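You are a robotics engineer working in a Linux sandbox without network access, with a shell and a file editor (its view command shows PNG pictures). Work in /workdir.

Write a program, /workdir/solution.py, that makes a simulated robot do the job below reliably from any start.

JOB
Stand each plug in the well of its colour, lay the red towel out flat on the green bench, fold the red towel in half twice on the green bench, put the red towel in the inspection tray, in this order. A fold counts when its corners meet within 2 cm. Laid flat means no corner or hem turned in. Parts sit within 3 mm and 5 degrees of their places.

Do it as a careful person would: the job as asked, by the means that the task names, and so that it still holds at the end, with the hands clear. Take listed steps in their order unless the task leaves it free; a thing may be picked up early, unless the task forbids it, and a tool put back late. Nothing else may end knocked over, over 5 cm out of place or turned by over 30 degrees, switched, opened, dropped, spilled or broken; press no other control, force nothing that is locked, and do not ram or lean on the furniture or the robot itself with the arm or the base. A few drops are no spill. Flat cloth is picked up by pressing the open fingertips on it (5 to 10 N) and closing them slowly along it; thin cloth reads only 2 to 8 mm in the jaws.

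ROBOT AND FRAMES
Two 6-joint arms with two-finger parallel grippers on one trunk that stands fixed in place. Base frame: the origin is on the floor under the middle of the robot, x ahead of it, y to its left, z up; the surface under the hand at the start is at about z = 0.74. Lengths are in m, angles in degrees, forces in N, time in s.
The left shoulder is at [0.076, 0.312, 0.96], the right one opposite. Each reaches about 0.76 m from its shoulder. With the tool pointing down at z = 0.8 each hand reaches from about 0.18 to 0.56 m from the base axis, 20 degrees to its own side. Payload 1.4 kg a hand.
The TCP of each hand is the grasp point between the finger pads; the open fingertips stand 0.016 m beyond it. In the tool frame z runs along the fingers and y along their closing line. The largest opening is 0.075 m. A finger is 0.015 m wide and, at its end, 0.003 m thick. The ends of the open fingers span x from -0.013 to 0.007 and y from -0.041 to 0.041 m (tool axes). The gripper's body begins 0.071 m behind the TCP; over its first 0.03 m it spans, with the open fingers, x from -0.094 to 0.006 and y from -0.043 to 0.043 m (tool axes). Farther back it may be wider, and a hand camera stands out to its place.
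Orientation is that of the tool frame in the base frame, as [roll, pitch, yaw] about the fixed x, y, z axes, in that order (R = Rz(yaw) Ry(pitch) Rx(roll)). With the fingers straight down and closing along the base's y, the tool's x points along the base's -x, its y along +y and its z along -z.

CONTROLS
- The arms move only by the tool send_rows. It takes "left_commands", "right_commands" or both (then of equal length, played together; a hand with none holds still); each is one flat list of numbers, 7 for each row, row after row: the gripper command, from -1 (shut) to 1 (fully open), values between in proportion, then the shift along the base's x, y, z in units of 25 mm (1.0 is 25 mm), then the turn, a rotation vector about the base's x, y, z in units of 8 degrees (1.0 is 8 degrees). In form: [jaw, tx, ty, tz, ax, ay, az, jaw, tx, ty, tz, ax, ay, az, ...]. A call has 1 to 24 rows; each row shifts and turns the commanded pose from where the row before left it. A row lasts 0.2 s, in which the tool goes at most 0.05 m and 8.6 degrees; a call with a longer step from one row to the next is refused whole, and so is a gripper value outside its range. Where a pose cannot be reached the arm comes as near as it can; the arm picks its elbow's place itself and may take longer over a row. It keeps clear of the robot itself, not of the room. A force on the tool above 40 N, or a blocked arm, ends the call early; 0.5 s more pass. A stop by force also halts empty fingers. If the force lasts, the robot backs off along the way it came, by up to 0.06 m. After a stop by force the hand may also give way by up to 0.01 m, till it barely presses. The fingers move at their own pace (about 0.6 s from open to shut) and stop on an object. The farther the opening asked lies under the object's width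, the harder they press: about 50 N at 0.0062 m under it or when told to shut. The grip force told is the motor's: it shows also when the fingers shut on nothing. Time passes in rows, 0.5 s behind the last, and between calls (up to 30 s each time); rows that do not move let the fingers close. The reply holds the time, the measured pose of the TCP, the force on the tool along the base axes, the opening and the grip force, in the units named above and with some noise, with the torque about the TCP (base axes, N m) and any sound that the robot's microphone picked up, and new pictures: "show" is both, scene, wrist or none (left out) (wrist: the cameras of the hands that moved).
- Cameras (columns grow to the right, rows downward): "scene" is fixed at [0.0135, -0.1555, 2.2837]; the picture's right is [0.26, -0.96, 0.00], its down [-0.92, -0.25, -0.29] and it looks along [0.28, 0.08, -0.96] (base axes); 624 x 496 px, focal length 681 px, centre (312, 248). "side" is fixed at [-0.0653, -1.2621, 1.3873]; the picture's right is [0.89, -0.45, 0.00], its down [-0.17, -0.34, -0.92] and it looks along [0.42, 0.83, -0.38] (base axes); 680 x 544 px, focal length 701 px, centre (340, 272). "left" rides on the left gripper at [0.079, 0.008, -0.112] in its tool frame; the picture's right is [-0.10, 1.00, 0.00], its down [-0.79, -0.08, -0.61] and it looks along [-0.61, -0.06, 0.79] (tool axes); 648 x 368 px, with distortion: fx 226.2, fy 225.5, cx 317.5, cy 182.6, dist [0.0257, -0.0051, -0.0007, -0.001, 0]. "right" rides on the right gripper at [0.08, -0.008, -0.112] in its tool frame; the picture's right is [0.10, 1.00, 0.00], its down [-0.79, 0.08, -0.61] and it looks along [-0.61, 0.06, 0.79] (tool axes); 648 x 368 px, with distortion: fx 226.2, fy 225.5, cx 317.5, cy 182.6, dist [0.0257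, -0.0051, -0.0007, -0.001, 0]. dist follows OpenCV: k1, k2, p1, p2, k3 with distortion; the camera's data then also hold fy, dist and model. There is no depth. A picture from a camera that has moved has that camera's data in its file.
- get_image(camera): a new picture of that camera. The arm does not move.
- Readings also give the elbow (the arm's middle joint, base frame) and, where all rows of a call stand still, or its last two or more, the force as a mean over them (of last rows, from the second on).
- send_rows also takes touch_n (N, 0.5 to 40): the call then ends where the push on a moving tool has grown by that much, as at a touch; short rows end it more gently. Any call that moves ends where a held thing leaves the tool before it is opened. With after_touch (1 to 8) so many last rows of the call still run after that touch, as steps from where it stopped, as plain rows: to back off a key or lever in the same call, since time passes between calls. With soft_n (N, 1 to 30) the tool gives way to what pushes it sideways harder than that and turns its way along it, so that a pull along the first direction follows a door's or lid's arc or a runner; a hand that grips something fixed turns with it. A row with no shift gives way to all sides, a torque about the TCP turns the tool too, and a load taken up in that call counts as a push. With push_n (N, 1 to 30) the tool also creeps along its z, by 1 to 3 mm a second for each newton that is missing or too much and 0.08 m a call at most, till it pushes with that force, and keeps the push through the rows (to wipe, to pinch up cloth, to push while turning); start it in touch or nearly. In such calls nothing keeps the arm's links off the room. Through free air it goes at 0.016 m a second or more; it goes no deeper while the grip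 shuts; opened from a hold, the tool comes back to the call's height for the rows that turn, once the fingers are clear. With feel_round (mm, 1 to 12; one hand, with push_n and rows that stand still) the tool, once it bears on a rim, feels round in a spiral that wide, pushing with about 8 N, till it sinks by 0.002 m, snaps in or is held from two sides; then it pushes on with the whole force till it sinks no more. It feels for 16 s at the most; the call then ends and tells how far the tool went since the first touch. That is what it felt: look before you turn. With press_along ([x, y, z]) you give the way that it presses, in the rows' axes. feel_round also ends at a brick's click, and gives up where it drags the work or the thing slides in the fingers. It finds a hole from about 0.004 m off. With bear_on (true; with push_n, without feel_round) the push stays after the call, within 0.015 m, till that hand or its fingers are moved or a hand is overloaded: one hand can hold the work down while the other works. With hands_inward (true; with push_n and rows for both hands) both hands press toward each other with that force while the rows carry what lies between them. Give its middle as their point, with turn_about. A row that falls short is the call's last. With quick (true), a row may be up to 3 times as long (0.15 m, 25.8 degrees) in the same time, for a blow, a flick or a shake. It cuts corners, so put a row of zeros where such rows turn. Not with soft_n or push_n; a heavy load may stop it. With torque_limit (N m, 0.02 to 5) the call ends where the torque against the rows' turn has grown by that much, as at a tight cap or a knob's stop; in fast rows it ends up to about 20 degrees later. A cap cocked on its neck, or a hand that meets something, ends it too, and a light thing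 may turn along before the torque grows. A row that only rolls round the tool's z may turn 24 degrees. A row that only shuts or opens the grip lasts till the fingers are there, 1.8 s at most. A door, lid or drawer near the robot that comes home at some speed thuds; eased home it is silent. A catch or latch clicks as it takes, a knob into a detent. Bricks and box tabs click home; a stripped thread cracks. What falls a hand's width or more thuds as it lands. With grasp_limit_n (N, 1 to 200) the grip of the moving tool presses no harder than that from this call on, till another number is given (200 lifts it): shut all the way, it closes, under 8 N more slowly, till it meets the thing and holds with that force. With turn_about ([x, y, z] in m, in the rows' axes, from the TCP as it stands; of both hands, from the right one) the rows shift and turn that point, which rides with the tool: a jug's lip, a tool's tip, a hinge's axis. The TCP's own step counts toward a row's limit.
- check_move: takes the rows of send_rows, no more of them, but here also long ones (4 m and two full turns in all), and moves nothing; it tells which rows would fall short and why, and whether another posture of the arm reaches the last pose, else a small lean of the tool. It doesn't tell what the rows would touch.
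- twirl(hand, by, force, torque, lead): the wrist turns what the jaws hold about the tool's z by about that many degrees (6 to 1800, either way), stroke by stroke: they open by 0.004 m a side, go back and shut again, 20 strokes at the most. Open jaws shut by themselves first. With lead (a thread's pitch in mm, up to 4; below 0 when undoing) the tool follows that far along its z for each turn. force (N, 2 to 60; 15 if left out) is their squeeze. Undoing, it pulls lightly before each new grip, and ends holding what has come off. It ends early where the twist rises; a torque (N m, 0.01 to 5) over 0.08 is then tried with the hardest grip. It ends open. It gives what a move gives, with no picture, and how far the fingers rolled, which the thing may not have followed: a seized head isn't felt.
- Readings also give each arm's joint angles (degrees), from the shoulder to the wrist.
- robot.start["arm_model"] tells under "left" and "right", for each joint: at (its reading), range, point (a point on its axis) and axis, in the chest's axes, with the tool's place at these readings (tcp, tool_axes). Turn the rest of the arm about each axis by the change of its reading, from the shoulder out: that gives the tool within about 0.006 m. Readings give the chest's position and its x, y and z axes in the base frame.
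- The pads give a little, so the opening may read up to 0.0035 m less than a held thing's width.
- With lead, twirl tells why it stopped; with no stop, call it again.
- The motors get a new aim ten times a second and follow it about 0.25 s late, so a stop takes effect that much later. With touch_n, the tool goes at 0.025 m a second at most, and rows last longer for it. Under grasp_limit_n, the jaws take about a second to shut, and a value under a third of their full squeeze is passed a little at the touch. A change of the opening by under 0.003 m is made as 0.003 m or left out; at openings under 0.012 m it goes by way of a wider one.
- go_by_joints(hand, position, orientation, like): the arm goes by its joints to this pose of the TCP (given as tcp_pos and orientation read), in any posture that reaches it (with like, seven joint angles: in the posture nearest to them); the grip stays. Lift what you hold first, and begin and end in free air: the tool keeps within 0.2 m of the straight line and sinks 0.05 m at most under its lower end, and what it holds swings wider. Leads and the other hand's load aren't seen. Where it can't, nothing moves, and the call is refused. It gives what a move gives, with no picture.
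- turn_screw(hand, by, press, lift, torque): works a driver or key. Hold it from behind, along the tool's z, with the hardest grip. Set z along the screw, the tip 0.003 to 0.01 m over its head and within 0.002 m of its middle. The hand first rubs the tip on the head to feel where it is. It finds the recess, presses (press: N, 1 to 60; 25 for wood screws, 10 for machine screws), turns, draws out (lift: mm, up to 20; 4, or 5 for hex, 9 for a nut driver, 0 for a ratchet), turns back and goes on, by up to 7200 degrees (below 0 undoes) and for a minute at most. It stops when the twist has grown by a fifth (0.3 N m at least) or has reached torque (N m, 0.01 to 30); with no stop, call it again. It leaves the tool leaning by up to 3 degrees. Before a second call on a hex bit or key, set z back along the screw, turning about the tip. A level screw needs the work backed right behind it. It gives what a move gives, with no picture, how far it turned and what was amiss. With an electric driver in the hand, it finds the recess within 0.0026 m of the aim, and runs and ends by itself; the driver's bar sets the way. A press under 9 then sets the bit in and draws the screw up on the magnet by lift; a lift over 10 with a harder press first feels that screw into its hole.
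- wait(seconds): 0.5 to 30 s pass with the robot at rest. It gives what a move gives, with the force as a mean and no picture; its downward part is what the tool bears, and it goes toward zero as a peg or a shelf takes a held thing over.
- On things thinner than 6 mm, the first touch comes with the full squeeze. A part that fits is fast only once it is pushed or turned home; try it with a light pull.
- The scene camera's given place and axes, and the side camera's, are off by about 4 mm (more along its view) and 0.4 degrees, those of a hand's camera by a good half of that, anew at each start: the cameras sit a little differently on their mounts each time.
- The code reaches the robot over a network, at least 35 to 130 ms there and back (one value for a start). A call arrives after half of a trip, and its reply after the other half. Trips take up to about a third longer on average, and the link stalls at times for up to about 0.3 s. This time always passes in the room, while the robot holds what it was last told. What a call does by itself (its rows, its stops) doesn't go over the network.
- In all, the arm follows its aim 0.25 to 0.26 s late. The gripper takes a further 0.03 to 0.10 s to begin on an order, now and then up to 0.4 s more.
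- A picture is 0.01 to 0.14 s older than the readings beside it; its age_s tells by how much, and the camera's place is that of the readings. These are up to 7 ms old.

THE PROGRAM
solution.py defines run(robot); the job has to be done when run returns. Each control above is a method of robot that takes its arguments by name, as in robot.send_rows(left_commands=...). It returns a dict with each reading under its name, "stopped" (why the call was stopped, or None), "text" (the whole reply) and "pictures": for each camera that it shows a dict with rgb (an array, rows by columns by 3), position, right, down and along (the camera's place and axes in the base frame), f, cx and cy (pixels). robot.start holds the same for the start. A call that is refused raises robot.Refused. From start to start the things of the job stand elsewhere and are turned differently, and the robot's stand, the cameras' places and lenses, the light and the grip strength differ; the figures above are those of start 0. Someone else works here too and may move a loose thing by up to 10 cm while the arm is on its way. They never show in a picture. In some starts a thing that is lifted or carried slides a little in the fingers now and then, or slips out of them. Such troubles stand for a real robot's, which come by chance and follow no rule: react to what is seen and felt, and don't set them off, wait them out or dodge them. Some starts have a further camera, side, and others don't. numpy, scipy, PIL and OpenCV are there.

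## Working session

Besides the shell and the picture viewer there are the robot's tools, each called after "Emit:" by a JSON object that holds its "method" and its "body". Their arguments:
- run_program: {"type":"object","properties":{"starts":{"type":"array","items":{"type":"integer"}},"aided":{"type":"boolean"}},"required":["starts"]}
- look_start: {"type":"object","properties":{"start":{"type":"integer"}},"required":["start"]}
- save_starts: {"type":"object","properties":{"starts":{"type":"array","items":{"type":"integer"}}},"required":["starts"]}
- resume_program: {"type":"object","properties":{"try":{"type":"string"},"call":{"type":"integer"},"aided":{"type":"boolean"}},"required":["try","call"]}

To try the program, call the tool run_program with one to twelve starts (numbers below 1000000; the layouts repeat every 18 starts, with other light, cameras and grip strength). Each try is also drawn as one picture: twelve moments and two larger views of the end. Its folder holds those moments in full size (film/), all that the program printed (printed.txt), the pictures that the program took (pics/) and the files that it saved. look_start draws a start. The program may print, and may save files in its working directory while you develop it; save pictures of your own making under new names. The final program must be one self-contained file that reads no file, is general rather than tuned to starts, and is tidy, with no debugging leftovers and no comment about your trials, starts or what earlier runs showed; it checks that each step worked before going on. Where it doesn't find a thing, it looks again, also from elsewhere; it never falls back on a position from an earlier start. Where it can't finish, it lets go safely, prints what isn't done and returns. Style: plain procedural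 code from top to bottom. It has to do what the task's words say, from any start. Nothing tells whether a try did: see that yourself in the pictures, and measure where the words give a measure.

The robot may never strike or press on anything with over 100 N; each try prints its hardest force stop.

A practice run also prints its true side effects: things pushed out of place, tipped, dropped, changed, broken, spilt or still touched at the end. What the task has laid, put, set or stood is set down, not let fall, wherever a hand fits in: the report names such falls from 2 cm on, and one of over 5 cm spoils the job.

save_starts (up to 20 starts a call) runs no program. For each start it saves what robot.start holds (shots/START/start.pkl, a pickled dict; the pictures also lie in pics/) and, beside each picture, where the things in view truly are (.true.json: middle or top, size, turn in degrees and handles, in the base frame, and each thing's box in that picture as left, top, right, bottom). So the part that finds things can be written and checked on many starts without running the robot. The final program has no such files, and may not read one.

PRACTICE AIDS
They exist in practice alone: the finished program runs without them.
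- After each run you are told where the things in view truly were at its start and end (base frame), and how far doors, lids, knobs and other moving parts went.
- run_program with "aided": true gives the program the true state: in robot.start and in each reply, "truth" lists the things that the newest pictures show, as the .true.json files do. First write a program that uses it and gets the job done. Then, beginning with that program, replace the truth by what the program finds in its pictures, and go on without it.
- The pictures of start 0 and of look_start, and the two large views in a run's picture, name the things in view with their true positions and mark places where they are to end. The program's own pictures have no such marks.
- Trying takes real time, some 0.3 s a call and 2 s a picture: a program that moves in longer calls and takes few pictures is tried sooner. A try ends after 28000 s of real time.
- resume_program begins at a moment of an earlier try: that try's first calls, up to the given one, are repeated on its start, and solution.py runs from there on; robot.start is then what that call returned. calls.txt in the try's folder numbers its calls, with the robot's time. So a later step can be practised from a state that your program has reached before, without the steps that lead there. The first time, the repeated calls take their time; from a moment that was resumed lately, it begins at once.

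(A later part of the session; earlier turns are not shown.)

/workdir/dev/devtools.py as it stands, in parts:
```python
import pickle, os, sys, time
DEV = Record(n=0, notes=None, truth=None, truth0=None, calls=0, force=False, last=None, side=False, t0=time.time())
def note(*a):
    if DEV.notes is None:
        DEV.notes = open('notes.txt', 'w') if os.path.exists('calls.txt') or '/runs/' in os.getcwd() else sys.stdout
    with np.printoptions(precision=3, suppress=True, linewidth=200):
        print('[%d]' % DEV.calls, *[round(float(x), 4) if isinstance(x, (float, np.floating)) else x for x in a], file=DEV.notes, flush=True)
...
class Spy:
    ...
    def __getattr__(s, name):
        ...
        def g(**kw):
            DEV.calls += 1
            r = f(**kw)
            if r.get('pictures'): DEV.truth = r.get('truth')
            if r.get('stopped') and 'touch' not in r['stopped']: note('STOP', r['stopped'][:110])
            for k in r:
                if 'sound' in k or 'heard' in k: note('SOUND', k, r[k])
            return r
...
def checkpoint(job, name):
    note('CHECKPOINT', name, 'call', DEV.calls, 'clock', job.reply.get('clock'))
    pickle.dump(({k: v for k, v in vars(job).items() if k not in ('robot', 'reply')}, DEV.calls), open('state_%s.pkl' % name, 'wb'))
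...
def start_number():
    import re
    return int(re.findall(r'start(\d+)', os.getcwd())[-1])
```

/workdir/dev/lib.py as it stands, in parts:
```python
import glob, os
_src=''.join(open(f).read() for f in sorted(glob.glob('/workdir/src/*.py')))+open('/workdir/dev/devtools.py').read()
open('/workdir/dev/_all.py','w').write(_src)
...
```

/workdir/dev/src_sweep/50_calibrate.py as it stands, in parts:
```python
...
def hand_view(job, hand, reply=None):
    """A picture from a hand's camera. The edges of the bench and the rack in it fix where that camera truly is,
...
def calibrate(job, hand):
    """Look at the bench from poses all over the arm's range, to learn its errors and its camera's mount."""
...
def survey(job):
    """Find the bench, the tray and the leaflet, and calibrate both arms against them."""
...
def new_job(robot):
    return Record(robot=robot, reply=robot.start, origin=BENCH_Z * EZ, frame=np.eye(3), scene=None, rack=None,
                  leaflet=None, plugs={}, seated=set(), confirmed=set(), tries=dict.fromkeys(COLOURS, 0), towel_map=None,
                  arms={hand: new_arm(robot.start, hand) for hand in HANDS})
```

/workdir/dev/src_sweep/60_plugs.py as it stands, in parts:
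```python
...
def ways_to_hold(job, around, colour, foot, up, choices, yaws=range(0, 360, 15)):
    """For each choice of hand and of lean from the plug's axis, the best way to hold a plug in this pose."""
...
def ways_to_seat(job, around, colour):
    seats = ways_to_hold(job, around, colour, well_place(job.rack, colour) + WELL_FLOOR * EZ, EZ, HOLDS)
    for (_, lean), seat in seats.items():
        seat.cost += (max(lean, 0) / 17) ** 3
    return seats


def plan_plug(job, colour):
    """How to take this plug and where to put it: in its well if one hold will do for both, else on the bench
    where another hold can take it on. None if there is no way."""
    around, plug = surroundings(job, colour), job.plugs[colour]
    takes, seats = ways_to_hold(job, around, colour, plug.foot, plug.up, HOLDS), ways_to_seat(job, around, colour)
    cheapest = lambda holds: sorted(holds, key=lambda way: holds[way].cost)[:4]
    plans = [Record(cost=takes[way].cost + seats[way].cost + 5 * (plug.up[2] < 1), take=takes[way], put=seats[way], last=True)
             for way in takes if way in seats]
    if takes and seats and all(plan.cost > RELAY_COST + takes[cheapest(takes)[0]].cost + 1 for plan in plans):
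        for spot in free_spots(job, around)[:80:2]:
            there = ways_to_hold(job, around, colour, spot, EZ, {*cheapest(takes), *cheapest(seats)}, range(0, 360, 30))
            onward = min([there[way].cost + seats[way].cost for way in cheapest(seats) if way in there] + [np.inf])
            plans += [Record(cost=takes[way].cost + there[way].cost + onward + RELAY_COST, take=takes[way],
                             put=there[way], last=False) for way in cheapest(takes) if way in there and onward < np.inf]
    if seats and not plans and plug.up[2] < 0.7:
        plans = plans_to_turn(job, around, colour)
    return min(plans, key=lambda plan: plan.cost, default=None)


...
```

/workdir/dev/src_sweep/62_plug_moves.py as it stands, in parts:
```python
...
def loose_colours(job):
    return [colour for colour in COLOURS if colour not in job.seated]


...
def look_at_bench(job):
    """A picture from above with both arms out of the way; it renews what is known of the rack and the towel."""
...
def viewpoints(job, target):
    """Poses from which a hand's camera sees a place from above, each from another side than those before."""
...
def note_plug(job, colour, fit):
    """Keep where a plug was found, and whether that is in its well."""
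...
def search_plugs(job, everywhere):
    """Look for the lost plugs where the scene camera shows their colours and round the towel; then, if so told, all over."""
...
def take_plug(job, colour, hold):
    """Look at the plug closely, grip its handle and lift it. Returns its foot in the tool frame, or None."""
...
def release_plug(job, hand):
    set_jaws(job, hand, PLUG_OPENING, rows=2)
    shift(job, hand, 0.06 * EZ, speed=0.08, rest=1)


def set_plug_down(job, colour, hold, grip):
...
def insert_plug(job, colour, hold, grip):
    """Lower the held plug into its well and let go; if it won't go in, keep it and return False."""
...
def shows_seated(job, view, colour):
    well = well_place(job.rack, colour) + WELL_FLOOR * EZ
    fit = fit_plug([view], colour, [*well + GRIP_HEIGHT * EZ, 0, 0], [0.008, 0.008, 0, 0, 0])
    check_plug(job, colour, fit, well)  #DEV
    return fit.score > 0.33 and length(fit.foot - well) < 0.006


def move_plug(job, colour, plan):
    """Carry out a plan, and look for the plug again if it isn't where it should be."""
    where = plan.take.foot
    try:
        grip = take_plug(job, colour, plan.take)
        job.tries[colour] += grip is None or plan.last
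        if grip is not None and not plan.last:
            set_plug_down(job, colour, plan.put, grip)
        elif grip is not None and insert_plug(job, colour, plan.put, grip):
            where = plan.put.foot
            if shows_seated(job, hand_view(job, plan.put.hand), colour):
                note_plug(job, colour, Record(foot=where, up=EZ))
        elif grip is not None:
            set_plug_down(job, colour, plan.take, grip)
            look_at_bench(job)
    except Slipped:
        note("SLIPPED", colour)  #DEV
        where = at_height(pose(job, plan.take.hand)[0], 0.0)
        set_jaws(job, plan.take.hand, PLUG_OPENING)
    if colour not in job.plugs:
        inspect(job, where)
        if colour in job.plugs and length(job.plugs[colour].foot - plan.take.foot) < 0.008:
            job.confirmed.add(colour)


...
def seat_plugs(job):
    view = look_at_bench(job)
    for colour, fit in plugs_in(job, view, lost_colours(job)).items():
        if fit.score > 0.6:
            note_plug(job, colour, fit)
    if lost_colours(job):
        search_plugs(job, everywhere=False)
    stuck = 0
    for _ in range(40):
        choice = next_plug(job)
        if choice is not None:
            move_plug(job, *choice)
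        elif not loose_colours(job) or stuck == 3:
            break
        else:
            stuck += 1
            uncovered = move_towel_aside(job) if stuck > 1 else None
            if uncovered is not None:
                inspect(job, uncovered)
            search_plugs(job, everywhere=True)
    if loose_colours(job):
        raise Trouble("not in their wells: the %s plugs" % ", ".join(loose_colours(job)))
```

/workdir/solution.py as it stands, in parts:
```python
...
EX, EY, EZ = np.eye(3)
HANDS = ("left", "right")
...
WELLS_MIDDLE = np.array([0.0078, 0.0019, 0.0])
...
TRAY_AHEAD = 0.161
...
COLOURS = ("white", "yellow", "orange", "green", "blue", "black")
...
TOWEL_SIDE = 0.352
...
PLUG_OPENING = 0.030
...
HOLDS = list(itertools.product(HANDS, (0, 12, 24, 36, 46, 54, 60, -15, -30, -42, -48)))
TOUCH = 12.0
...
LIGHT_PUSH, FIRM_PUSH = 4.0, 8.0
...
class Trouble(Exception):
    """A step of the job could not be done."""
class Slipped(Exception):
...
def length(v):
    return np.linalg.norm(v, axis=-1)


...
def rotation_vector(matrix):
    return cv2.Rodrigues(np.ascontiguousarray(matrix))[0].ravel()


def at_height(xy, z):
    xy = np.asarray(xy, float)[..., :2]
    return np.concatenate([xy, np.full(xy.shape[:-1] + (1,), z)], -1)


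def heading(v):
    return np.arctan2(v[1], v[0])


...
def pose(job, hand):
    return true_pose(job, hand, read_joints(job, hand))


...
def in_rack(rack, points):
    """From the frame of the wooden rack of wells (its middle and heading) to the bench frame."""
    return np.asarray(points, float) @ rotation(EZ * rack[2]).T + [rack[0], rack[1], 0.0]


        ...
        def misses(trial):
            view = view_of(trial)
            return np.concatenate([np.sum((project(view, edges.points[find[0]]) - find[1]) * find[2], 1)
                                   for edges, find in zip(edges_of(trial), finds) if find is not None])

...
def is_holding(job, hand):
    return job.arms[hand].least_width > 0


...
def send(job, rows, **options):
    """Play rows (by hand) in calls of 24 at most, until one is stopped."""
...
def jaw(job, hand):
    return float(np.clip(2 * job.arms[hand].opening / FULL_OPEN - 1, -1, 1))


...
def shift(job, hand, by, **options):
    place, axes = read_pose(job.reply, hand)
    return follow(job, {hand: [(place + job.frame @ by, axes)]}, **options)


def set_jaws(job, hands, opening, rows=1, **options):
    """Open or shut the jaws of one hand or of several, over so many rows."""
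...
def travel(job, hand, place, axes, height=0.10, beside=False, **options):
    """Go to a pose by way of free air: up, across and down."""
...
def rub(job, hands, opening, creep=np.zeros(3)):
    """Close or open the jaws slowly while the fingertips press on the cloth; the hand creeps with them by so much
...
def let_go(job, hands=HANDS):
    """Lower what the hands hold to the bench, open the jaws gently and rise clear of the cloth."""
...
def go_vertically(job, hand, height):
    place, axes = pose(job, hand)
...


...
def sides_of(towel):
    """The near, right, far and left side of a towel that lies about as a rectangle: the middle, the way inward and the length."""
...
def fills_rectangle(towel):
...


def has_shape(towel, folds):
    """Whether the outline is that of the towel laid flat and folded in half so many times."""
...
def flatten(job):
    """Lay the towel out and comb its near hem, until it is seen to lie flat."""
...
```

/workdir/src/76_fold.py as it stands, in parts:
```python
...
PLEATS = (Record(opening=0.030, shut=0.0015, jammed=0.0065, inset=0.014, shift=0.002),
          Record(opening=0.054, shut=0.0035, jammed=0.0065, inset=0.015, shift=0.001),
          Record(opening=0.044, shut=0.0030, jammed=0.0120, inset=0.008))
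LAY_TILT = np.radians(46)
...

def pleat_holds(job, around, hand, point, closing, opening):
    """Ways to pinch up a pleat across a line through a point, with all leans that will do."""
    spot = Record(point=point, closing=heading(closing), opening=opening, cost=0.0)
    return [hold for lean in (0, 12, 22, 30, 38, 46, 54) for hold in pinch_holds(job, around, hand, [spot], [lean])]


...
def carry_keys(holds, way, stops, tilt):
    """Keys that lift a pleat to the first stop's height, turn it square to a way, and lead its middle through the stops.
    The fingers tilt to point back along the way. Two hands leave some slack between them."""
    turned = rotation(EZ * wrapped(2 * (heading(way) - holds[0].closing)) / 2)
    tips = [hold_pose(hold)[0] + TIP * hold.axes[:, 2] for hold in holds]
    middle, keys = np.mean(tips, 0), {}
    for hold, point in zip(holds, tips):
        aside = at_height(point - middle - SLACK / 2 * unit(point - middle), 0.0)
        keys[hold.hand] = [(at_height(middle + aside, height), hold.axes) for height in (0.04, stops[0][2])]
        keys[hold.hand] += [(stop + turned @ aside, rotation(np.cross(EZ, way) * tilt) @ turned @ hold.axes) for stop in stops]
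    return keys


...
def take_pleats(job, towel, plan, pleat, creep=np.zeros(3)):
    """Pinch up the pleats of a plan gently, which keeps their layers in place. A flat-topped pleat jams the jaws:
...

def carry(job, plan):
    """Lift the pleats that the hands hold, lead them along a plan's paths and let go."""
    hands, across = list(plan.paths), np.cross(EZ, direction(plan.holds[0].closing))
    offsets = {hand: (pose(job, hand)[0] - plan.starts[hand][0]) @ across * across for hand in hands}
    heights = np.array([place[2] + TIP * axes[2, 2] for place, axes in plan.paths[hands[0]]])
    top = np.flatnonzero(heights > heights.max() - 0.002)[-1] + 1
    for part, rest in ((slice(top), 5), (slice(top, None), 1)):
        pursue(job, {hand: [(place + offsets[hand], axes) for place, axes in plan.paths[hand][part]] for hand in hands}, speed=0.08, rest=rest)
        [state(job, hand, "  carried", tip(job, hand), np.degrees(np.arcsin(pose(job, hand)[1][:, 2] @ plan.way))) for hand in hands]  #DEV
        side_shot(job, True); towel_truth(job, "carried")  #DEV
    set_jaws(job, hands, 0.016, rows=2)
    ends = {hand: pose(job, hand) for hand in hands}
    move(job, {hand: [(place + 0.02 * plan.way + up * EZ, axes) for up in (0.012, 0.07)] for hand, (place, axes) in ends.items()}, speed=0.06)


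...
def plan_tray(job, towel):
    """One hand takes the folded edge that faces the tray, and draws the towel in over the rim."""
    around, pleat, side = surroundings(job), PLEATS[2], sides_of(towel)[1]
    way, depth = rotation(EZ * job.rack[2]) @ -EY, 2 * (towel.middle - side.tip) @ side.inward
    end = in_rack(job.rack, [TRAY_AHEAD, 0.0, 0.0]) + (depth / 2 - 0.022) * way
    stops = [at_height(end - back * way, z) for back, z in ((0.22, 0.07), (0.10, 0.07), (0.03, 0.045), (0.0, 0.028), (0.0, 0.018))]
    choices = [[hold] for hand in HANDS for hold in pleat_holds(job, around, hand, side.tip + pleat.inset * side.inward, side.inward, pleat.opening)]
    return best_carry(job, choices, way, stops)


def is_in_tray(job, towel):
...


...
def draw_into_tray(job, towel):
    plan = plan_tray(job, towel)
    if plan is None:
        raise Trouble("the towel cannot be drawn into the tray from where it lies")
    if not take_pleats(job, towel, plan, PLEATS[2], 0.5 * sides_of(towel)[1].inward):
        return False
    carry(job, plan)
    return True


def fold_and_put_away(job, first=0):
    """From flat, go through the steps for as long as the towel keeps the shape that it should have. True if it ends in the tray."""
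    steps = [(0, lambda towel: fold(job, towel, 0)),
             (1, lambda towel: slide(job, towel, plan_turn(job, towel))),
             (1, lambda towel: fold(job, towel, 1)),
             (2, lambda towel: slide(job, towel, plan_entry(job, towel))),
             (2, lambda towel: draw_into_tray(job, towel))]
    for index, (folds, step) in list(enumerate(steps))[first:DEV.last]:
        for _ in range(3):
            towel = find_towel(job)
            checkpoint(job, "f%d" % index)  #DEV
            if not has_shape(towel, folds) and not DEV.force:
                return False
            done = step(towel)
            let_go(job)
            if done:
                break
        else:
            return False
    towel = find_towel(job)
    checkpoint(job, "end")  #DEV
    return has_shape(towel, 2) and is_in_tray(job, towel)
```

```bash
cd /workdir; cp -r src dev/src_1005
cat > src/90_run.py <<'EOF'


# ---------------------------------------------------------------- the whole job

def unseen_plugs(job):
    """The colours of the plugs that no close look shows in their wells."""
    unseen = list(COLOURS)
    for point in itertools.islice(viewpoints(job, in_rack(job.rack, WELLS_MIDDLE)), 4):
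        travel(job, point.hand, point.place, point.axes, rest=1)
        view = hand_view(job, point.hand)
        unseen = [colour for colour in unseen if not shows_seated(job, view, colour)]
        if not unseen:
            break
    return unseen


def do_towel(job):
    """Flatten the towel, fold it and put it away; begin again from flat whenever a step has spoilt it."""
    for _ in range(8):
        flatten(job)
        try:
            if fold_and_put_away(job):
                return
            print("The towel is not as it should be; starting again from flat.")
        except (Slipped, Trouble) as trouble:
            print("Starting again with the towel:", trouble)
            let_go(job)
        note("AGAIN")  #DEV
    raise Trouble("the towel is not folded and in the tray")


def run(robot):
    robot = Spy(robot)  #DEV
    job, undone = new_job(robot), ["plugs in their wells", "towel flattened, folded twice and in the tray"]
    try:
        survey(job)
        for hand in HANDS:
            calibrate(job, hand)
        checkpoint(job, "cal")  #DEV
        seat_plugs(job)
        checkpoint(job, "plugs")  #DEV
        do_towel(job)
        undone = ["%s plug in its well" % colour for colour in unseen_plugs(job)]
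        look_at_bench(job)
    except (Trouble, Slipped, robot.Refused) as trouble:
        print("Stopped:", trouble)
        let_go(job)
    print("Not done: " + "; ".join(undone) if undone else "The job is done.")
EOF
python3 - <<'EOF'
import re
p='/workdir/src/60_plugs.py'; s=open(p).read()
s=s.replace("""    takes, seats = ways_to_hold(job, around, colour, plug.foot, plug.up, HOLDS), ways_to_seat(job, around, colour)
""","""    takes, seats = ways_to_hold(job, around, colour, plug.foot, plug.up, HOLDS), ways_to_seat(job, around, colour)
    for take in takes.values():
        take.cost += 4 * sum(length(take.foot - missed.foot) < 0.02 and length(rotation_vector(take.axes.T @ missed.axes)) < 0.3
                             for missed in job.misses)
""")
open(p,'w').write(s)
p='/workdir/src/50_calibrate.py'; s=open(p).read()
s=s.replace("tries=dict.fromkeys(COLOURS, 0), towel_map=None,\n                  arms=","tries=dict.fromkeys(COLOURS, 0), misses=[],\n                  towel_map=None, arms=")
open(p,'w').write(s)
p='/workdir/src/62_plug_moves.py'; s=open(p).read()
s=s.replace("""    where = plan.take.foot
    try:
        grip = take_plug(job, colour, plan.take)
        job.tries[colour] += grip is None or plan.last
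        if grip is not None and not plan.last:
            set_plug_down(job, colour, plan.put, grip)
        elif grip is not None and insert_plug(job, colour, plan.put, grip):
            where = plan.put.foot
            if shows_seated(job, hand_view(job, plan.put.hand), colour):
                note_plug(job, colour, Record(foot=where, up=EZ))
        elif grip is not None:
            set_plug_down(job, colour, plan.take, grip)
            look_at_bench(job)
    except Slipped:
        note("SLIPPED", colour)  #DEV
        where = at_height(pose(job, plan.take.hand)[0], 0.0)
        set_jaws(job, plan.take.hand, PLUG_OPENING)
""","""    hand, where = plan.take.hand, plan.take.foot
    try:
        grip = take_plug(job, colour, plan.take)
        job.tries[colour] += grip is None or plan.last
        if grip is None:
            job.misses.append(plan.take)
        elif not plan.last:
            set_plug_down(job, colour, plan.put, grip)
        elif insert_plug(job, colour, plan.put, grip):
            where = plan.put.foot
            if shows_seated(job, hand_view(job, hand), colour):
                note_plug(job, colour, Record(foot=where, up=EZ))
        else:
            set_plug_down(job, colour, plan.take, grip)
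            look_at_bench(job)
    except (Slipped, Trouble) as trouble:
        print("Starting again with the %s plug:" % colour, trouble)
        note("SLIPPED", colour, trouble)  #DEV
        where = at_height(pose(job, hand)[0], 0.0)
        if is_holding(job, hand):
            job.arms[hand].least_width = -1.0
            shift(job, hand, where + 0.03 * EZ - pose(job, hand)[0], speed=0.025, touch_n=TOUCH)
        release_plug(job, hand)
""")
s=s.replace("""            search_plugs(job, everywhere=True)
    if loose_colours(job):
        raise Trouble("not in their wells: the %s plugs" % ", ".join(loose_colours(job)))""","""            search_plugs(job, everywhere=True)""")
open(p,'w').write(s)

p='/workdir/src/76_fold.py'; s=open(p).read()
s=s.replace("""def pleat_holds(job, around, hand, point, closing, opening):
    \"\"\"Ways to pinch up a pleat across a line through a point, with all leans that will do.\"\"\"
    spot = Record(point=point, closing=heading(closing), opening=opening, cost=0.0)""","""def pleat_holds(job, around, hand, point, closing, opening, facing=None):
    \"\"\"Ways to pinch up a pleat across a line through a point, with all leans that will do.\"\"\"
    spot = Record(point=point, closing=heading(closing), facing=heading(closing if facing is None else facing), opening=opening, cost=0.0)""")
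s=s.replace("(heading(way) - holds[0].closing)","(heading(way) - holds[0].facing)")
s=s.replace("""    end = in_rack(job.rack, [TRAY_AHEAD, 0.0, 0.0]) + (depth / 2 - 0.022) * way
    stops = [at_height(end - back * way, z) for back, z in ((0.22, 0.07), (0.10, 0.07), (0.03, 0.045), (0.0, 0.028), (0.0, 0.018))]
    choices = [[hold] for hand in HANDS for hold in pleat_holds(job, around, hand, side.tip + pleat.inset * side.inward, side.inward, pleat.opening)]
""","""    end = in_rack(job.rack, [TRAY_AHEAD, 0.0, 0.0]) + (depth / 2 - pleat.short) * way
    stops = [at_height(end - back * way, z) for back, z in ((0.22, pleat.high), (0.10, pleat.high), (0.03, 0.045), (0.0, 0.028), (0.0, pleat.low))]
    closing = np.cross(EZ, side.inward) if pleat.along else side.inward
    choices = [[hold] for hand in HANDS for hold in pleat_holds(job, around, hand, side.tip + pleat.inset * side.inward, closing, pleat.opening, side.inward)]
""")
s=s.replace("""          Record(opening=0.044, shut=0.0030, jammed=0.0120, inset=0.008))""","""          Record(opening=0.044, shut=0.0030, jammed=0.0120, inset=0.008, along=False, short=0.008, high=0.07, low=0.018, creep=0.5, smooth=False))""")
s=s.replace("""    if not take_pleats(job, towel, plan, PLEATS[2], 0.5 * sides_of(towel)[1].inward):
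        return False
    carry(job, plan)
""","""    if not take_pleats(job, towel, plan, PLEATS[2], PLEATS[2].creep * sides_of(towel)[1].inward):
        return False
    carry(job, plan, PLEATS[2].smooth)
""")
s=s.replace("def carry(job, plan):","def carry(job, plan, smooth=False):")
s=s.replace("""    set_jaws(job, hands, 0.016, rows=2)
    ends =""","""    if smooth:
        send(job, {hand: [[jaw(job, hand), 0, 0, 0, 0, 0, 0]] * 5 for hand in hands}, push_n=FIRM_PUSH, press_along=[0, 0, -1])
        rub(job, hands, plan.holds[0].opening)
        return go_vertically(job, hands[0], 0.07)
    set_jaws(job, hands, 0.016, rows=2)
    ends =""")
s=s.replace("""            if not has_shape(towel, folds) and not DEV.force:
                return False""","""            if not has_shape(towel, folds) and not (DEV.force and about_right(towel, folds)):
                return False""")
s=s.replace("""    return has_shape(towel, 2) and is_in_tray(job, towel)""","""    note("IN TRAY", is_in_tray(job, towel), (towel.middle - in_rack(job.rack, [TRAY_AHEAD, 0.0, 0.0])) * 1000)  #DEV
    return (has_shape(towel, 2) and is_in_tray(job, towel)) or DEV.force""")
open(p,'w').write(s)

p='/workdir/dev/devtools.py'; s=open(p).read()
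s=s.replace("force=False, last=None,","force=False, last=None, cap=100000,")
s=s.replace("            DEV.calls += 1\n","            DEV.calls += 1\n            if DEV.calls > DEV.cap: note('CAP'); DEV.cap = 100000; raise Trouble('cap') if False else SystemError('call cap')\n")
s+='''
def about_right(towel, folds):
    return fills_rectangle(towel) and 0.8 < towel.area / TOWEL_SIDE ** 2 * 2 ** folds < 1.15
'''
open(p,'w').write(s)
EOF
cat > dev/batch_tail.py <<'EOF'
_run = run
def run(robot):
    DEV.force, DEV.cap = True, 820
    n = start_number()
    variant = VARIANTS.get(n, 0)
    if variant == 0: vars(PLEATS[2]).update(opening=0.038, inset=0.004, shut=0.004)
    if variant == 1: vars(PLEATS[2]).update(opening=0.054, inset=0.014, shut=0.007, along=True, short=0.018, high=0.09, low=0.012, creep=0.0, smooth=True)
    note('VARIANT', variant)
    try: _run(robot)
    except SystemError as e: print(e)
    except Exception:
        import traceback; traceback.print_exc(); note('CRASH', traceback.format_exc()[-600:])
VARIANTS = {22: 1, 23: 1, 24: 0, 25: 1, 26: 0, 27: 1, 29: 0, 30: 1, 31: 0, 35: 1, 37: 0, 32: 1}
EOF
cat src/*.py dev/devtools.py dev/batch_tail.py > solution.py; python3 -m py_compile solution.py; python3 -m pyflakes solution.py 2>/dev/null | head; grep -n "def resume" -A25 dev/towel_exp.py | head -40
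```

```text
10:def resume(robot):
11-    spec=[l.split() for l in open('/workdir/dev/resume.txt') if l.split() and l.split()[0].endswith('start%d'%start_number())][-1]
12-    return restore(Spy(robot),'/workdir/runs/%s/state_%s.pkl'%(spec[0],spec[1])),spec[2:]
```

Emit:
{"method": "run_program", "body": {"starts": [22,23,24,25,26,27,29,30,31,32,35,37], "aided": true}}

```text
start 22: the program ran to its end; ended at 1440 s after 820 calls; force stops 0; side effects: none; picture: runs/064_start22/film.png
truly, at the start (base frame, m): white setting plug middle [0.525, 0.079, 0.768], turned 179.0 degrees; yellow setting plug middle [0.493, 0.199, 0.768], turned 60.0 degrees; orange setting plug middle [0.728, 0.174, 0.768], turned 74.0 degrees; green setting plug middle [0.587, 0.031, 0.768], turned -170.0 degrees; blue setting plug middle [0.695, 0.104, 0.768], turned -94.0 degrees; black setting plug middle [0.344, 0.108, 0.768], turned -169.0 degrees; red towel middle [0.451, -0.1, 0.758], its own corners [[0.479, -0.095, 0.741], [0.57, -0.155, 0.751], [0.362, -0.089, 0.741], [0.358, 0.009, 0.741]], 26% lying open; green bench top [0.598, -0.18, 0.74], turned -90.0 degrees; inspection tray top [0.497, -0.47, 0.744], turned -90.0 degrees; inspection tray middle [0.458, -0.47, 0.752], turned -90.0 degrees
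truly, at the end (base frame, m): white setting plug middle [0.344, -0.368, 0.776], turned 74.0 degrees; yellow setting plug middle [0.344, -0.408, 0.776], turned -31.0 degrees; orange setting plug middle [0.344, -0.448, 0.776], turned 14.0 degrees; green setting plug middle [0.344, -0.488, 0.776], turned 114.0 degrees; blue setting plug middle [0.344, -0.528, 0.776], turned 118.0 degrees; black setting plug middle [0.344, -0.568, 0.776], turned 105.0 degrees; red towel middle [0.425, -0.003, 0.743], its own corners [[0.559, -0.201, 0.742], [0.261, -0.159, 0.741], [0.258, 0.178, 0.741], [0.595, 0.144, 0.745]], 90% lying open; green bench top [0.598, -0.18, 0.74], turned -90.0 degrees; inspection tray top [0.497, -0.47, 0.744], turned -90.0 degrees; inspection tray middle [0.458, -0.47, 0.752], turned -90.0 degrees; inspection leaflet middle [0.793, -0.258, 0.873], turned -99.0 degrees
call cap

start 23: the program ran to its end; ended at 1381 s after 820 calls; force stops 0; side effects: none; picture: runs/064_start23/film.png
truly, at the start (base frame, m): white setting plug middle [0.359, 0.187, 0.768], turned -33.0 degrees; yellow setting plug middle [0.316, 0.2, 0.768], turned -112.0 degrees; orange setting plug middle [0.542, 0.149, 0.768], turned 27.0 degrees; green setting plug middle [0.463, 0.13, 0.768], turned -95.0 degrees; blue setting plug middle [0.477, 0.247, 0.768], turned -91.0 degrees; black setting plug middle [0.356, 0.131, 0.768], turned -125.0 degrees; red towel middle [0.462, -0.087, 0.76], its own corners [[0.484, -0.096, 0.741], [0.523, -0.2, 0.755], [0.392, -0.033, 0.741], [0.467, 0.024, 0.741]], 21% lying open; green bench top [0.598, -0.18, 0.74], turned -90.0 degrees; inspection tray top [0.497, -0.47, 0.744], turned -90.0 degrees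; inspection tray middle [0.458, -0.47, 0.752], turned -90.0 degrees
truly, at the end (base frame, m): white setting plug middle [0.344, -0.368, 0.776], turned -137.0 degrees; yellow setting plug middle [0.344, -0.408, 0.776], turned -104.0 degrees; orange setting plug middle [0.344, -0.448, 0.776], turned -73.0 degrees; green setting plug middle [0.344, -0.488, 0.776], turned 73.0 degrees; blue setting plug middle [0.344, -0.528, 0.776], turned 92.0 degrees; black setting plug middle [0.344, -0.568, 0.776], turned -105.0 degrees; red towel middle [0.428, -0.006, 0.742], its own corners [[0.599, 0.173, 0.751], [0.298, 0.157, 0.748], [0.304, -0.183, 0.751], [0.593, -0.17, 0.752]], 91% lying open; green bench top [0.598, -0.18, 0.74], turned -90.0 degrees; inspection tray top [0.497, -0.47, 0.744], turned -90.0 degrees
The towel is not as it should be; starting again from flat.
call cap

start 24: the program ran to its end; ended at 1383 s after 820 calls; force stops 0; side effects: none; picture: runs/064_start24/film.png
truly, at the start (base frame, m): white setting plug middle [0.675, 0.288, 0.768], turned 141.0 degrees; yellow setting plug middle [0.437, 0.335, 0.768], turned -81.0 degrees; orange setting plug middle [0.41, 0.199, 0.768], turned 144.0 degrees; green setting plug middle [0.507, 0.178, 0.768], turned -54.0 degrees; blue setting plug middle [0.511, 0.254, 0.768], turned 129.0 degrees; black setting plug middle [0.321, 0.242, 0.768], turned -107.0 degrees; red towel middle [0.301, 0.063, 0.758], its own corners [[0.324, 0.057, 0.741], [0.392, -0.026, 0.754], [0.227, 0.094, 0.744], [0.22, 0.181, 0.744]], 23% lying open; green bench top [0.498, -0.08, 0.74], turned -90.0 degrees; inspection tray top [0.397, -0.37, 0.744], turned -90.0 degrees; inspection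 tray middle [0.358, -0.37, 0.752], turned -90.0 degrees; inspection leaflet middle [0.692, -0.062, 0.873], turned -81.0 degrees
truly, at the end (base frame, m): white setting plug middle [0.244, -0.268, 0.776], turned 122.0 degrees; yellow setting plug middle [0.244, -0.308, 0.776], turned 119.0 degrees; orange setting plug middle [0.244, -0.348, 0.776], turned 25.0 degrees; green setting plug middle [0.244, -0.388, 0.776], turned 152.0 degrees; blue setting plug middle [0.244, -0.428, 0.776], turned 62.0 degrees; black setting plug middle [0.244, -0.468, 0.776], turned 59.0 degrees; red towel middle [0.334, 0.027, 0.743], its own corners [[0.493, 0.221, 0.741], [0.504, -0.119, 0.751], [0.187, -0.145, 0.77], [0.203, 0.172, 0.743]], 86% lying open; green bench top [0.498, -0.08, 0.74], turned -90.0 degrees; inspection tray top [0.397, -0.37, 0.744], turned -90.0 degrees; inspection tray middle [0.358, -0.37, 0.752], turned -90.0 degrees; inspection leaflet middle [0.692, -0.062, 0.873], turned -81.0 degrees
Starting again with the towel: the right arm has no clear way
call cap

start 25: the program ran to its end; ended at 1297 s after 820 calls; force stops 0; side effects: kt towel is still touched; picture: runs/064_start25/film.png
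truly, at the start (base frame, m): white setting plug middle [0.707, 0.467, 0.768], turned -52.0 degrees; yellow setting plug middle [0.333, 0.413, 0.768], turned 90.0 degrees; orange setting plug middle [0.522, 0.375, 0.768], turned -20.0 degrees; green setting plug middle [0.414, 0.453, 0.768], turned 10.0 degrees; blue setting plug middle [0.6, 0.386, 0.768], turned -123.0 degrees; black setting plug middle [0.306, 0.336, 0.768], turned 174.0 degrees; red towel middle [0.467, 0.256, 0.761], its own corners [[0.489, 0.259, 0.741], [0.561, 0.174, 0.757], [0.412, 0.286, 0.757], [0.397, 0.374, 0.741]], 21% lying open; green bench top [0.598, 0.12, 0.74], turned -90.0 degrees; inspection tray top [0.497, -0.17, 0.744], turned -90.0 degrees; inspection tray middle [0.458, -0.17, 0.752], turned -90.0 degrees
truly, at the end (base frame, m): white setting plug middle [0.344, -0.068, 0.776], turned -136.0 degrees; yellow setting plug middle [0.344, -0.108, 0.776], turned 91.0 degrees; orange setting plug middle [0.344, -0.148, 0.776], turned -125.0 degrees; green setting plug middle [0.344, -0.188, 0.776], turned -106.0 degrees; blue setting plug middle [0.344, -0.228, 0.776], turned 30.0 degrees; black setting plug middle [0.344, -0.268, 0.776], turned 59.0 degrees; red towel middle [0.418, 0.169, 0.743], its own corners [[0.565, 0.344, 0.741], [0.491, 0.035, 0.741], [0.28, -0.007, 0.741], [0.303, 0.325, 0.766]], 78% lying open; green bench top [0.598, 0.12, 0.74], turned -90.0 degrees; inspection tray top [0.497, -0.17, 0.744], turned -90.0 degrees; inspection tray middle [0.458, -0.17, 0.752], turned -90.0 degrees
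call cap

start 26: the program ran to its end; ended at 1015 s after 584 calls; force stops 0; side effects: none; picture: runs/064_start26/film.png
truly, at the start (base frame, m): white setting plug middle [0.403, 0.33, 0.768], turned 75.0 degrees; yellow setting plug middle [0.625, 0.302, 0.768], turned 171.0 degrees; orange setting plug middle [0.577, 0.373, 0.768], turned 108.0 degrees; green setting plug middle [0.695, 0.293, 0.768], turned -113.0 degrees; blue setting plug middle [0.55, 0.084, 0.768], turned 148.0 degrees; black setting plug middle [0.281, 0.305, 0.768], turned -84.0 degrees; red towel middle [0.456, 0.0, 0.759], its own corners [[0.483, 0.005, 0.741], [0.57, -0.045, 0.752], [0.392, -0.01, 0.741], [0.355, 0.081, 0.741]], 22% lying open; green bench top [0.598, -0.08, 0.74], turned -90.0 degrees; inspection tray top [0.497, -0.37, 0.744], turned -90.0 degrees; inspection tray middle [0.458, -0.37, 0.752], turned -90.0 degrees
truly, at the end (base frame, m): white setting plug middle [0.344, -0.268, 0.776], turned -105.0 degrees; yellow setting plug middle [0.344, -0.307, 0.776], turned 179.0 degrees; orange setting plug middle [0.344, -0.348, 0.776], turned 2.0 degrees; green setting plug middle [0.344, -0.388, 0.776], turned 59.0 degrees; blue setting plug middle [0.344, -0.428, 0.776], turned 57.0 degrees; black setting plug middle [0.344, -0.468, 0.776], turned 89.0 degrees; red towel middle [0.493, -0.096, 0.745], its own corners [[0.56, 0.006, 0.749], [0.554, -0.01, 0.749], [0.583, -0.016, 0.741], [0.588, -0.039, 0.741]], 27% lying open; green bench top [0.598, -0.08, 0.74], turned -90.0 degrees; inspection tray top [0.497, -0.37, 0.744], turned -90.0 degrees; inspection tray middle [0.458, -0.37, 0.752], turned -90.0 degrees
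The job is done.

start 27: the program ran to its end; ended at 1298 s after 820 calls; force stops 0; side effects: none; picture: runs/064_start27/film.png
truly, at the start (base frame, m): white setting plug middle [0.594, 0.304, 0.768], turned -74.0 degrees; yellow setting plug middle [0.523, 0.214, 0.768], turned 48.0 degrees; orange setting plug middle [0.318, 0.245, 0.768], turned 145.0 degrees; green setting plug middle [0.429, 0.241, 0.768], turned -25.0 degrees; blue setting plug middle [0.576, 0.196, 0.768], turned 146.0 degrees; black setting plug middle [0.38, 0.466, 0.768], turned -142.0 degrees; red towel middle [0.446, 0.096, 0.758], its own corners [[0.476, 0.098, 0.741], [0.557, 0.024, 0.756], [0.403, 0.113, 0.741], [0.408, 0.211, 0.741]], 27% lying open; green bench top [0.598, 0.02, 0.74], turned -90.0 degrees; inspection tray top [0.497, -0.27, 0.744], turned -90.0 degrees; inspection tray middle [0.458, -0.27, 0.752], turned -90.0 degrees
truly, at the end (base frame, m): white setting plug middle [0.344, -0.168, 0.776], turned -149.0 degrees; yellow setting plug middle [0.344, -0.208, 0.776], turned 44.0 degrees; orange setting plug middle [0.344, -0.248, 0.776], turned 87.0 degrees; green setting plug middle [0.344, -0.288, 0.776], turned -120.0 degrees; blue setting plug middle [0.344, -0.328, 0.776], turned -48.0 degrees; black setting plug middle [0.344, -0.368, 0.776], turned 46.0 degrees; red towel middle [0.426, 0.064, 0.742], its own corners [[0.304, 0.235, 0.762], [0.292, -0.091, 0.764], [0.597, -0.116, 0.747], [0.592, 0.225, 0.749]], 90% lying open; green bench top [0.598, 0.02, 0.74], turned -90.0 degrees; inspection tray top [0.497, -0.27, 0.744], turned -90.0 degrees; inspection tray middle [0.458, -0.27, 0.752], turned -90.0 degrees
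call cap

start 29: the program ran to its end; ended at 1513 s after 820 calls; force stops 0; side effects: kt towel is still touched; picture: runs/064_start29/film.png
truly, at the start (base frame, m): white setting plug middle [0.432, 0.257, 0.768], turned -109.0 degrees; yellow setting plug middle [0.654, 0.299, 0.768], turned -28.0 degrees; orange setting plug middle [0.495, 0.305, 0.768], turned 30.0 degrees; green setting plug middle [0.309, 0.129, 0.768], turned -99.0 degrees; blue setting plug middle [0.409, 0.4, 0.768], turned 115.0 degrees; black setting plug middle [0.497, 0.198, 0.768], turned 17.0 degrees; red towel middle [0.41, 0.078, 0.757], its own corners [[0.44, 0.092, 0.741], [0.529, 0.039, 0.75], [0.338, 0.073, 0.741], [0.311, 0.168, 0.741]], 25% lying open; green bench top [0.598, -0.03, 0.74], turned -90.0 degrees; inspection tray top [0.497, -0.32, 0.744], turned -90.0 degrees; inspection tray middle [0.458, -0.32, 0.752], turned -90.0 degrees
truly, at the end (base frame, m): white setting plug middle [0.344, -0.218, 0.776], turned 136.0 degrees; yellow setting plug middle [0.344, -0.258, 0.776], turned -177.0 degrees; orange setting plug middle [0.344, -0.298, 0.776], turned -61.0 degrees; green setting plug middle [0.344, -0.338, 0.776], turned 50.0 degrees; blue setting plug middle [0.344, -0.378, 0.776], turned -14.0 degrees; black setting plug middle [0.497, 0.198, 0.768], turned 17.0 degrees; red towel middle [0.434, 0.032, 0.743], its own corners [[0.613, 0.188, 0.756], [0.267, 0.208, 0.742], [0.26, -0.136, 0.748], [0.593, -0.137, 0.741]], 94% lying open; green bench top [0.598, -0.03, 0.74], turned -90.0 degrees; inspection tray top [0.497, -0.32, 0.744], turned -90.0 degrees; inspection leaflet middle [0.826, 0.012, 0.873], turned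 -85.0 degrees
Starting again with the towel: it slipped out of the left hand
Starting again with the towel: it slipped out of the left hand
call cap

start 30: the program ran to its end; ended at 1524 s after 820 calls; force stops 0; side effects: kt towel is still touched; picture: runs/064_start30/film.png
truly, at the start (base frame, m): white setting plug middle [0.325, 0.283, 0.768], turned 27.0 degrees; yellow setting plug middle [0.533, 0.31, 0.768], turned 163.0 degrees; orange setting plug middle [0.417, 0.279, 0.768], turned 159.0 degrees; green setting plug middle [0.455, 0.207, 0.768], turned -61.0 degrees; blue setting plug middle [0.681, 0.32, 0.768], turned 149.0 degrees; black setting plug middle [0.411, 0.138, 0.768], turned -64.0 degrees; red towel middle [0.436, 0.061, 0.759], its own corners [[0.485, 0.07, 0.741], [0.518, -0.04, 0.757], [0.371, 0.094, 0.741], [0.415, 0.189, 0.777]], 28% lying open; green bench top [0.598, -0.08, 0.74], turned -90.0 degrees; inspection tray top [0.497, -0.37, 0.744], turned -90.0 degrees; inspection tray middle [0.458, -0.37, 0.752], turned -90.0 degrees
truly, at the end (base frame, m): white setting plug middle [0.344, -0.268, 0.776], turned -119.0 degrees; yellow setting plug middle [0.344, -0.308, 0.776], turned -1.0 degrees; orange setting plug middle [0.344, -0.348, 0.776], turned -16.0 degrees; green setting plug middle [0.344, -0.388, 0.776], turned 73.0 degrees; blue setting plug middle [0.344, -0.428, 0.776], turned 14.0 degrees; black setting plug middle [0.504, 0.038, 0.756], turned -106.0 degrees; red towel middle [0.325, 0.122, 0.743], its own corners [[0.283, 0.327, 0.755], [0.449, 0.08, 0.75], [0.237, -0.089, 0.69], [0.468, 0.089, 0.741]], 41% lying open; green bench top [0.598, -0.08, 0.74], turned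 -90.0 degrees; inspection tray top [0.497, -0.37, 0.744], turned -90.0 degrees; inspection tray middle [0.458, -0.37, 0.752], turned -90.0 degrees
call cap

start 31: the program ran to its end; ended at 1410 s after 808 calls; force stops 0; side effects: kt towel on the floor; picture: runs/064_start31/film.png
truly, at the start (base frame, m): white setting plug middle [0.705, 0.332, 0.768], turned -172.0 degrees; yellow setting plug middle [0.365, 0.21, 0.768], turned 100.0 degrees; orange setting plug middle [0.442, 0.265, 0.768], turned 32.0 degrees; green setting plug middle [0.302, 0.299, 0.768], turned -173.0 degrees; blue setting plug middle [0.515, 0.287, 0.768], turned 118.0 degrees; black setting plug middle [0.45, 0.348, 0.768], turned 36.0 degrees; red towel middle [0.35, 0.074, 0.758], its own corners [[0.375, 0.084, 0.741], [0.457, 0.004, 0.758], [0.271, 0.073, 0.741], [0.223, 0.165, 0.741]], 25% lying open; green bench top [0.548, -0.03, 0.74], turned -90.0 degrees; inspection tray top [0.447, -0.32, 0.744], turned -90.0 degrees; inspection tray middle [0.408, -0.32, 0.752], turned -90.0 degrees; inspection leaflet middle [0.735, -0.125, 0.873], turned -80.0 degrees
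truly, at the end (base frame, m): white setting plug middle [0.293, -0.218, 0.776], turned 105.0 degrees; yellow setting plug middle [0.293, -0.258, 0.776], turned 45.0 degrees; orange setting plug middle [0.294, -0.298, 0.776], turned -32.0 degrees; green setting plug middle [0.294, -0.338, 0.776], turned 47.0 degrees; blue setting plug middle [0.294, -0.378, 0.776], turned -62.0 degrees; black setting plug middle [0.294, -0.418, 0.776], turned -90.0 degrees; green bench top [0.548, -0.03, 0.74], turned -90.0 degrees; inspection tray top [0.447, -0.32, 0.744], turned -90.0 degrees; inspection tray middle [0.408, -0.32, 0.752], turned -90.0 degrees; inspection leaflet middle [0.735, -0.125, 0.873], turned -80.0 degrees
Stopped: the towel was not found
Not done: plugs in their wells; towel flattened, folded twice and in the tray

start 32: the program ran to its end; ended at 1434 s after 820 calls; force stops 0; side effects: kt towel is still touched; picture: runs/064_start32/film.png
truly, at the start (base frame, m): white setting plug middle [0.573, 0.45, 0.768], turned -61.0 degrees; yellow setting plug middle [0.393, 0.391, 0.768], turned 35.0 degrees; orange setting plug middle [0.748, 0.447, 0.768], turned -49.0 degrees; green setting plug middle [0.485, 0.511, 0.768], turned 53.0 degrees; blue setting plug middle [0.414, 0.507, 0.768], turned -133.0 degrees; black setting plug middle [0.387, 0.579, 0.768], turned -151.0 degrees; red towel middle [0.317, 0.253, 0.76], its own corners [[0.342, 0.247, 0.741], [0.431, 0.2, 0.761], [0.242, 0.265, 0.741], [0.265, 0.336, 0.741]], 23% lying open; green bench top [0.548, 0.17, 0.74], turned -90.0 degrees; inspection tray top [0.447, -0.12, 0.744], turned -90.0 degrees; inspection tray middle [0.408, -0.12, 0.752], turned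 -90.0 degrees
truly, at the end (base frame, m): white setting plug middle [0.294, -0.018, 0.776], turned 74.0 degrees; yellow setting plug middle [0.294, -0.058, 0.776], turned -40.0 degrees; orange setting plug middle [0.294, -0.098, 0.776], turned -151.0 degrees; green setting plug middle [0.294, -0.138, 0.776], turned 163.0 degrees; blue setting plug middle [0.294, -0.178, 0.776], turned 167.0 degrees; black setting plug middle [0.294, -0.218, 0.776], turned 166.0 degrees; red towel middle [0.377, 0.346, 0.751], its own corners [[0.384, 0.578, 0.79], [0.39, 0.326, 0.744], [0.377, 0.157, 0.741], [0.424, 0.323, 0.742]], 43% lying open; green bench top [0.548, 0.17, 0.74], turned -90.0 degrees; inspection tray top [0.447, -0.12, 0.744], turned -90.0 degrees; inspection tray middle [0.408, -0.12, 0.752], turned -90.0 degrees; inspection leaflet middle [0.755, 0.14, 0.873], turned -90.0 degrees
call cap

start 35: the program ran to its end; ended at 1347 s after 820 calls; force stops 0; side effects: kt towel is still touched; picture: runs/064_start35/film.png
truly, at the start (base frame, m): white setting plug middle [0.469, 0.254, 0.768], turned -156.0 degrees; yellow setting plug middle [0.366, 0.202, 0.768], turned -69.0 degrees; orange setting plug middle [0.634, 0.201, 0.768], turned 170.0 degrees; green setting plug middle [0.484, 0.191, 0.768], turned -59.0 degrees; blue setting plug middle [0.682, 0.169, 0.768], turned -165.0 degrees; black setting plug middle [0.388, 0.126, 0.768], turned 45.0 degrees; red towel middle [0.426, -0.045, 0.761], its own corners [[0.448, -0.043, 0.741], [0.511, -0.125, 0.76], [0.376, -0.023, 0.741], [0.352, 0.061, 0.747]], 20% lying open; green bench top [0.648, -0.13, 0.74], turned -90.0 degrees; inspection tray top [0.547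, -0.42, 0.744], turned -90.0 degrees; inspection tray middle [0.508, -0.42, 0.752], turned -90.0 degrees
truly, at the end (base frame, m): white setting plug middle [0.394, -0.318, 0.776], turned 122.0 degrees; yellow setting plug middle [0.394, -0.358, 0.776], turned 164.0 degrees; orange setting plug middle [0.394, -0.398, 0.776], turned 179.0 degrees; green setting plug middle [0.394, -0.438, 0.776], turned -164.0 degrees; blue setting plug middle [0.394, -0.478, 0.776], turned 30.0 degrees; black setting plug middle [0.394, -0.518, 0.776], turned 135.0 degrees; red towel middle [0.46, -0.009, 0.743], its own corners [[0.305, 0.157, 0.749], [0.327, -0.18, 0.75], [0.635, -0.159, 0.749], [0.548, 0.153, 0.745]], 81% lying open; green bench top [0.648, -0.13, 0.74], turned -90.0 degrees; inspection tray top [0.547, -0.42, 0.744], turned -90.0 degrees; inspection leaflet middle [0.795, -0.165, 0.873], turned -92.0 degrees; inspection tray middle [0.508, -0.42, 0.752], turned -90.0 degrees
call cap

start 37: the program ran to its end; ended at 1460 s after 820 calls; force stops 0; side effects: none; picture: runs/064_start37/film.png
truly, at the start (base frame, m): white setting plug middle [0.23, 0.391, 0.768], turned 150.0 degrees; yellow setting plug middle [0.641, 0.278, 0.768], turned -84.0 degrees; orange setting plug middle [0.283, 0.259, 0.768], turned 3.0 degrees; green setting plug middle [0.556, 0.181, 0.768], turned 161.0 degrees; blue setting plug middle [0.724, 0.249, 0.768], turned 118.0 degrees; black setting plug middle [0.336, 0.363, 0.768], turned 127.0 degrees; red towel middle [0.327, 0.046, 0.756], its own corners [[0.357, 0.03, 0.741], [0.42, -0.052, 0.756], [0.258, 0.083, 0.741], [0.241, 0.174, 0.741]], 27% lying open; green bench top [0.548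, -0.03, 0.74], turned -90.0 degrees; inspection tray top [0.447, -0.32, 0.744], turned -90.0 degrees; inspection tray middle [0.408, -0.32, 0.752], turned -90.0 degrees; inspection leaflet middle [0.738, -0.096, 0.873], turned -80.0 degrees
truly, at the end (base frame, m): white setting plug middle [0.294, -0.218, 0.776], turned 105.0 degrees; yellow setting plug middle [0.294, -0.258, 0.776], turned 88.0 degrees; orange setting plug middle [0.294, -0.298, 0.776], turned -104.0 degrees; green setting plug middle [0.294, -0.338, 0.776], turned 46.0 degrees; blue setting plug middle [0.294, -0.378, 0.776], turned -30.0 degrees; black setting plug middle [0.294, -0.418, 0.776], turned 1.0 degrees; red towel middle [0.349, 0.03, 0.743], its own corners [[0.209, -0.146, 0.744], [0.476, -0.134, 0.741], [0.491, 0.204, 0.741], [0.208, 0.201, 0.741]], 79% lying open; green bench top [0.548, -0.03, 0.74], turned -90.0 degrees; inspection tray top [0.447, -0.32, 0.744], turned -90.0 degrees; inspection tray middle [0.408, -0.32, 0.752], turned -90.0 degrees; inspection leaflet middle [0.738, -0.096, 0.873], turned -80.0 degrees
Starting again with the towel: it slipped out of the right hand
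call cap
```

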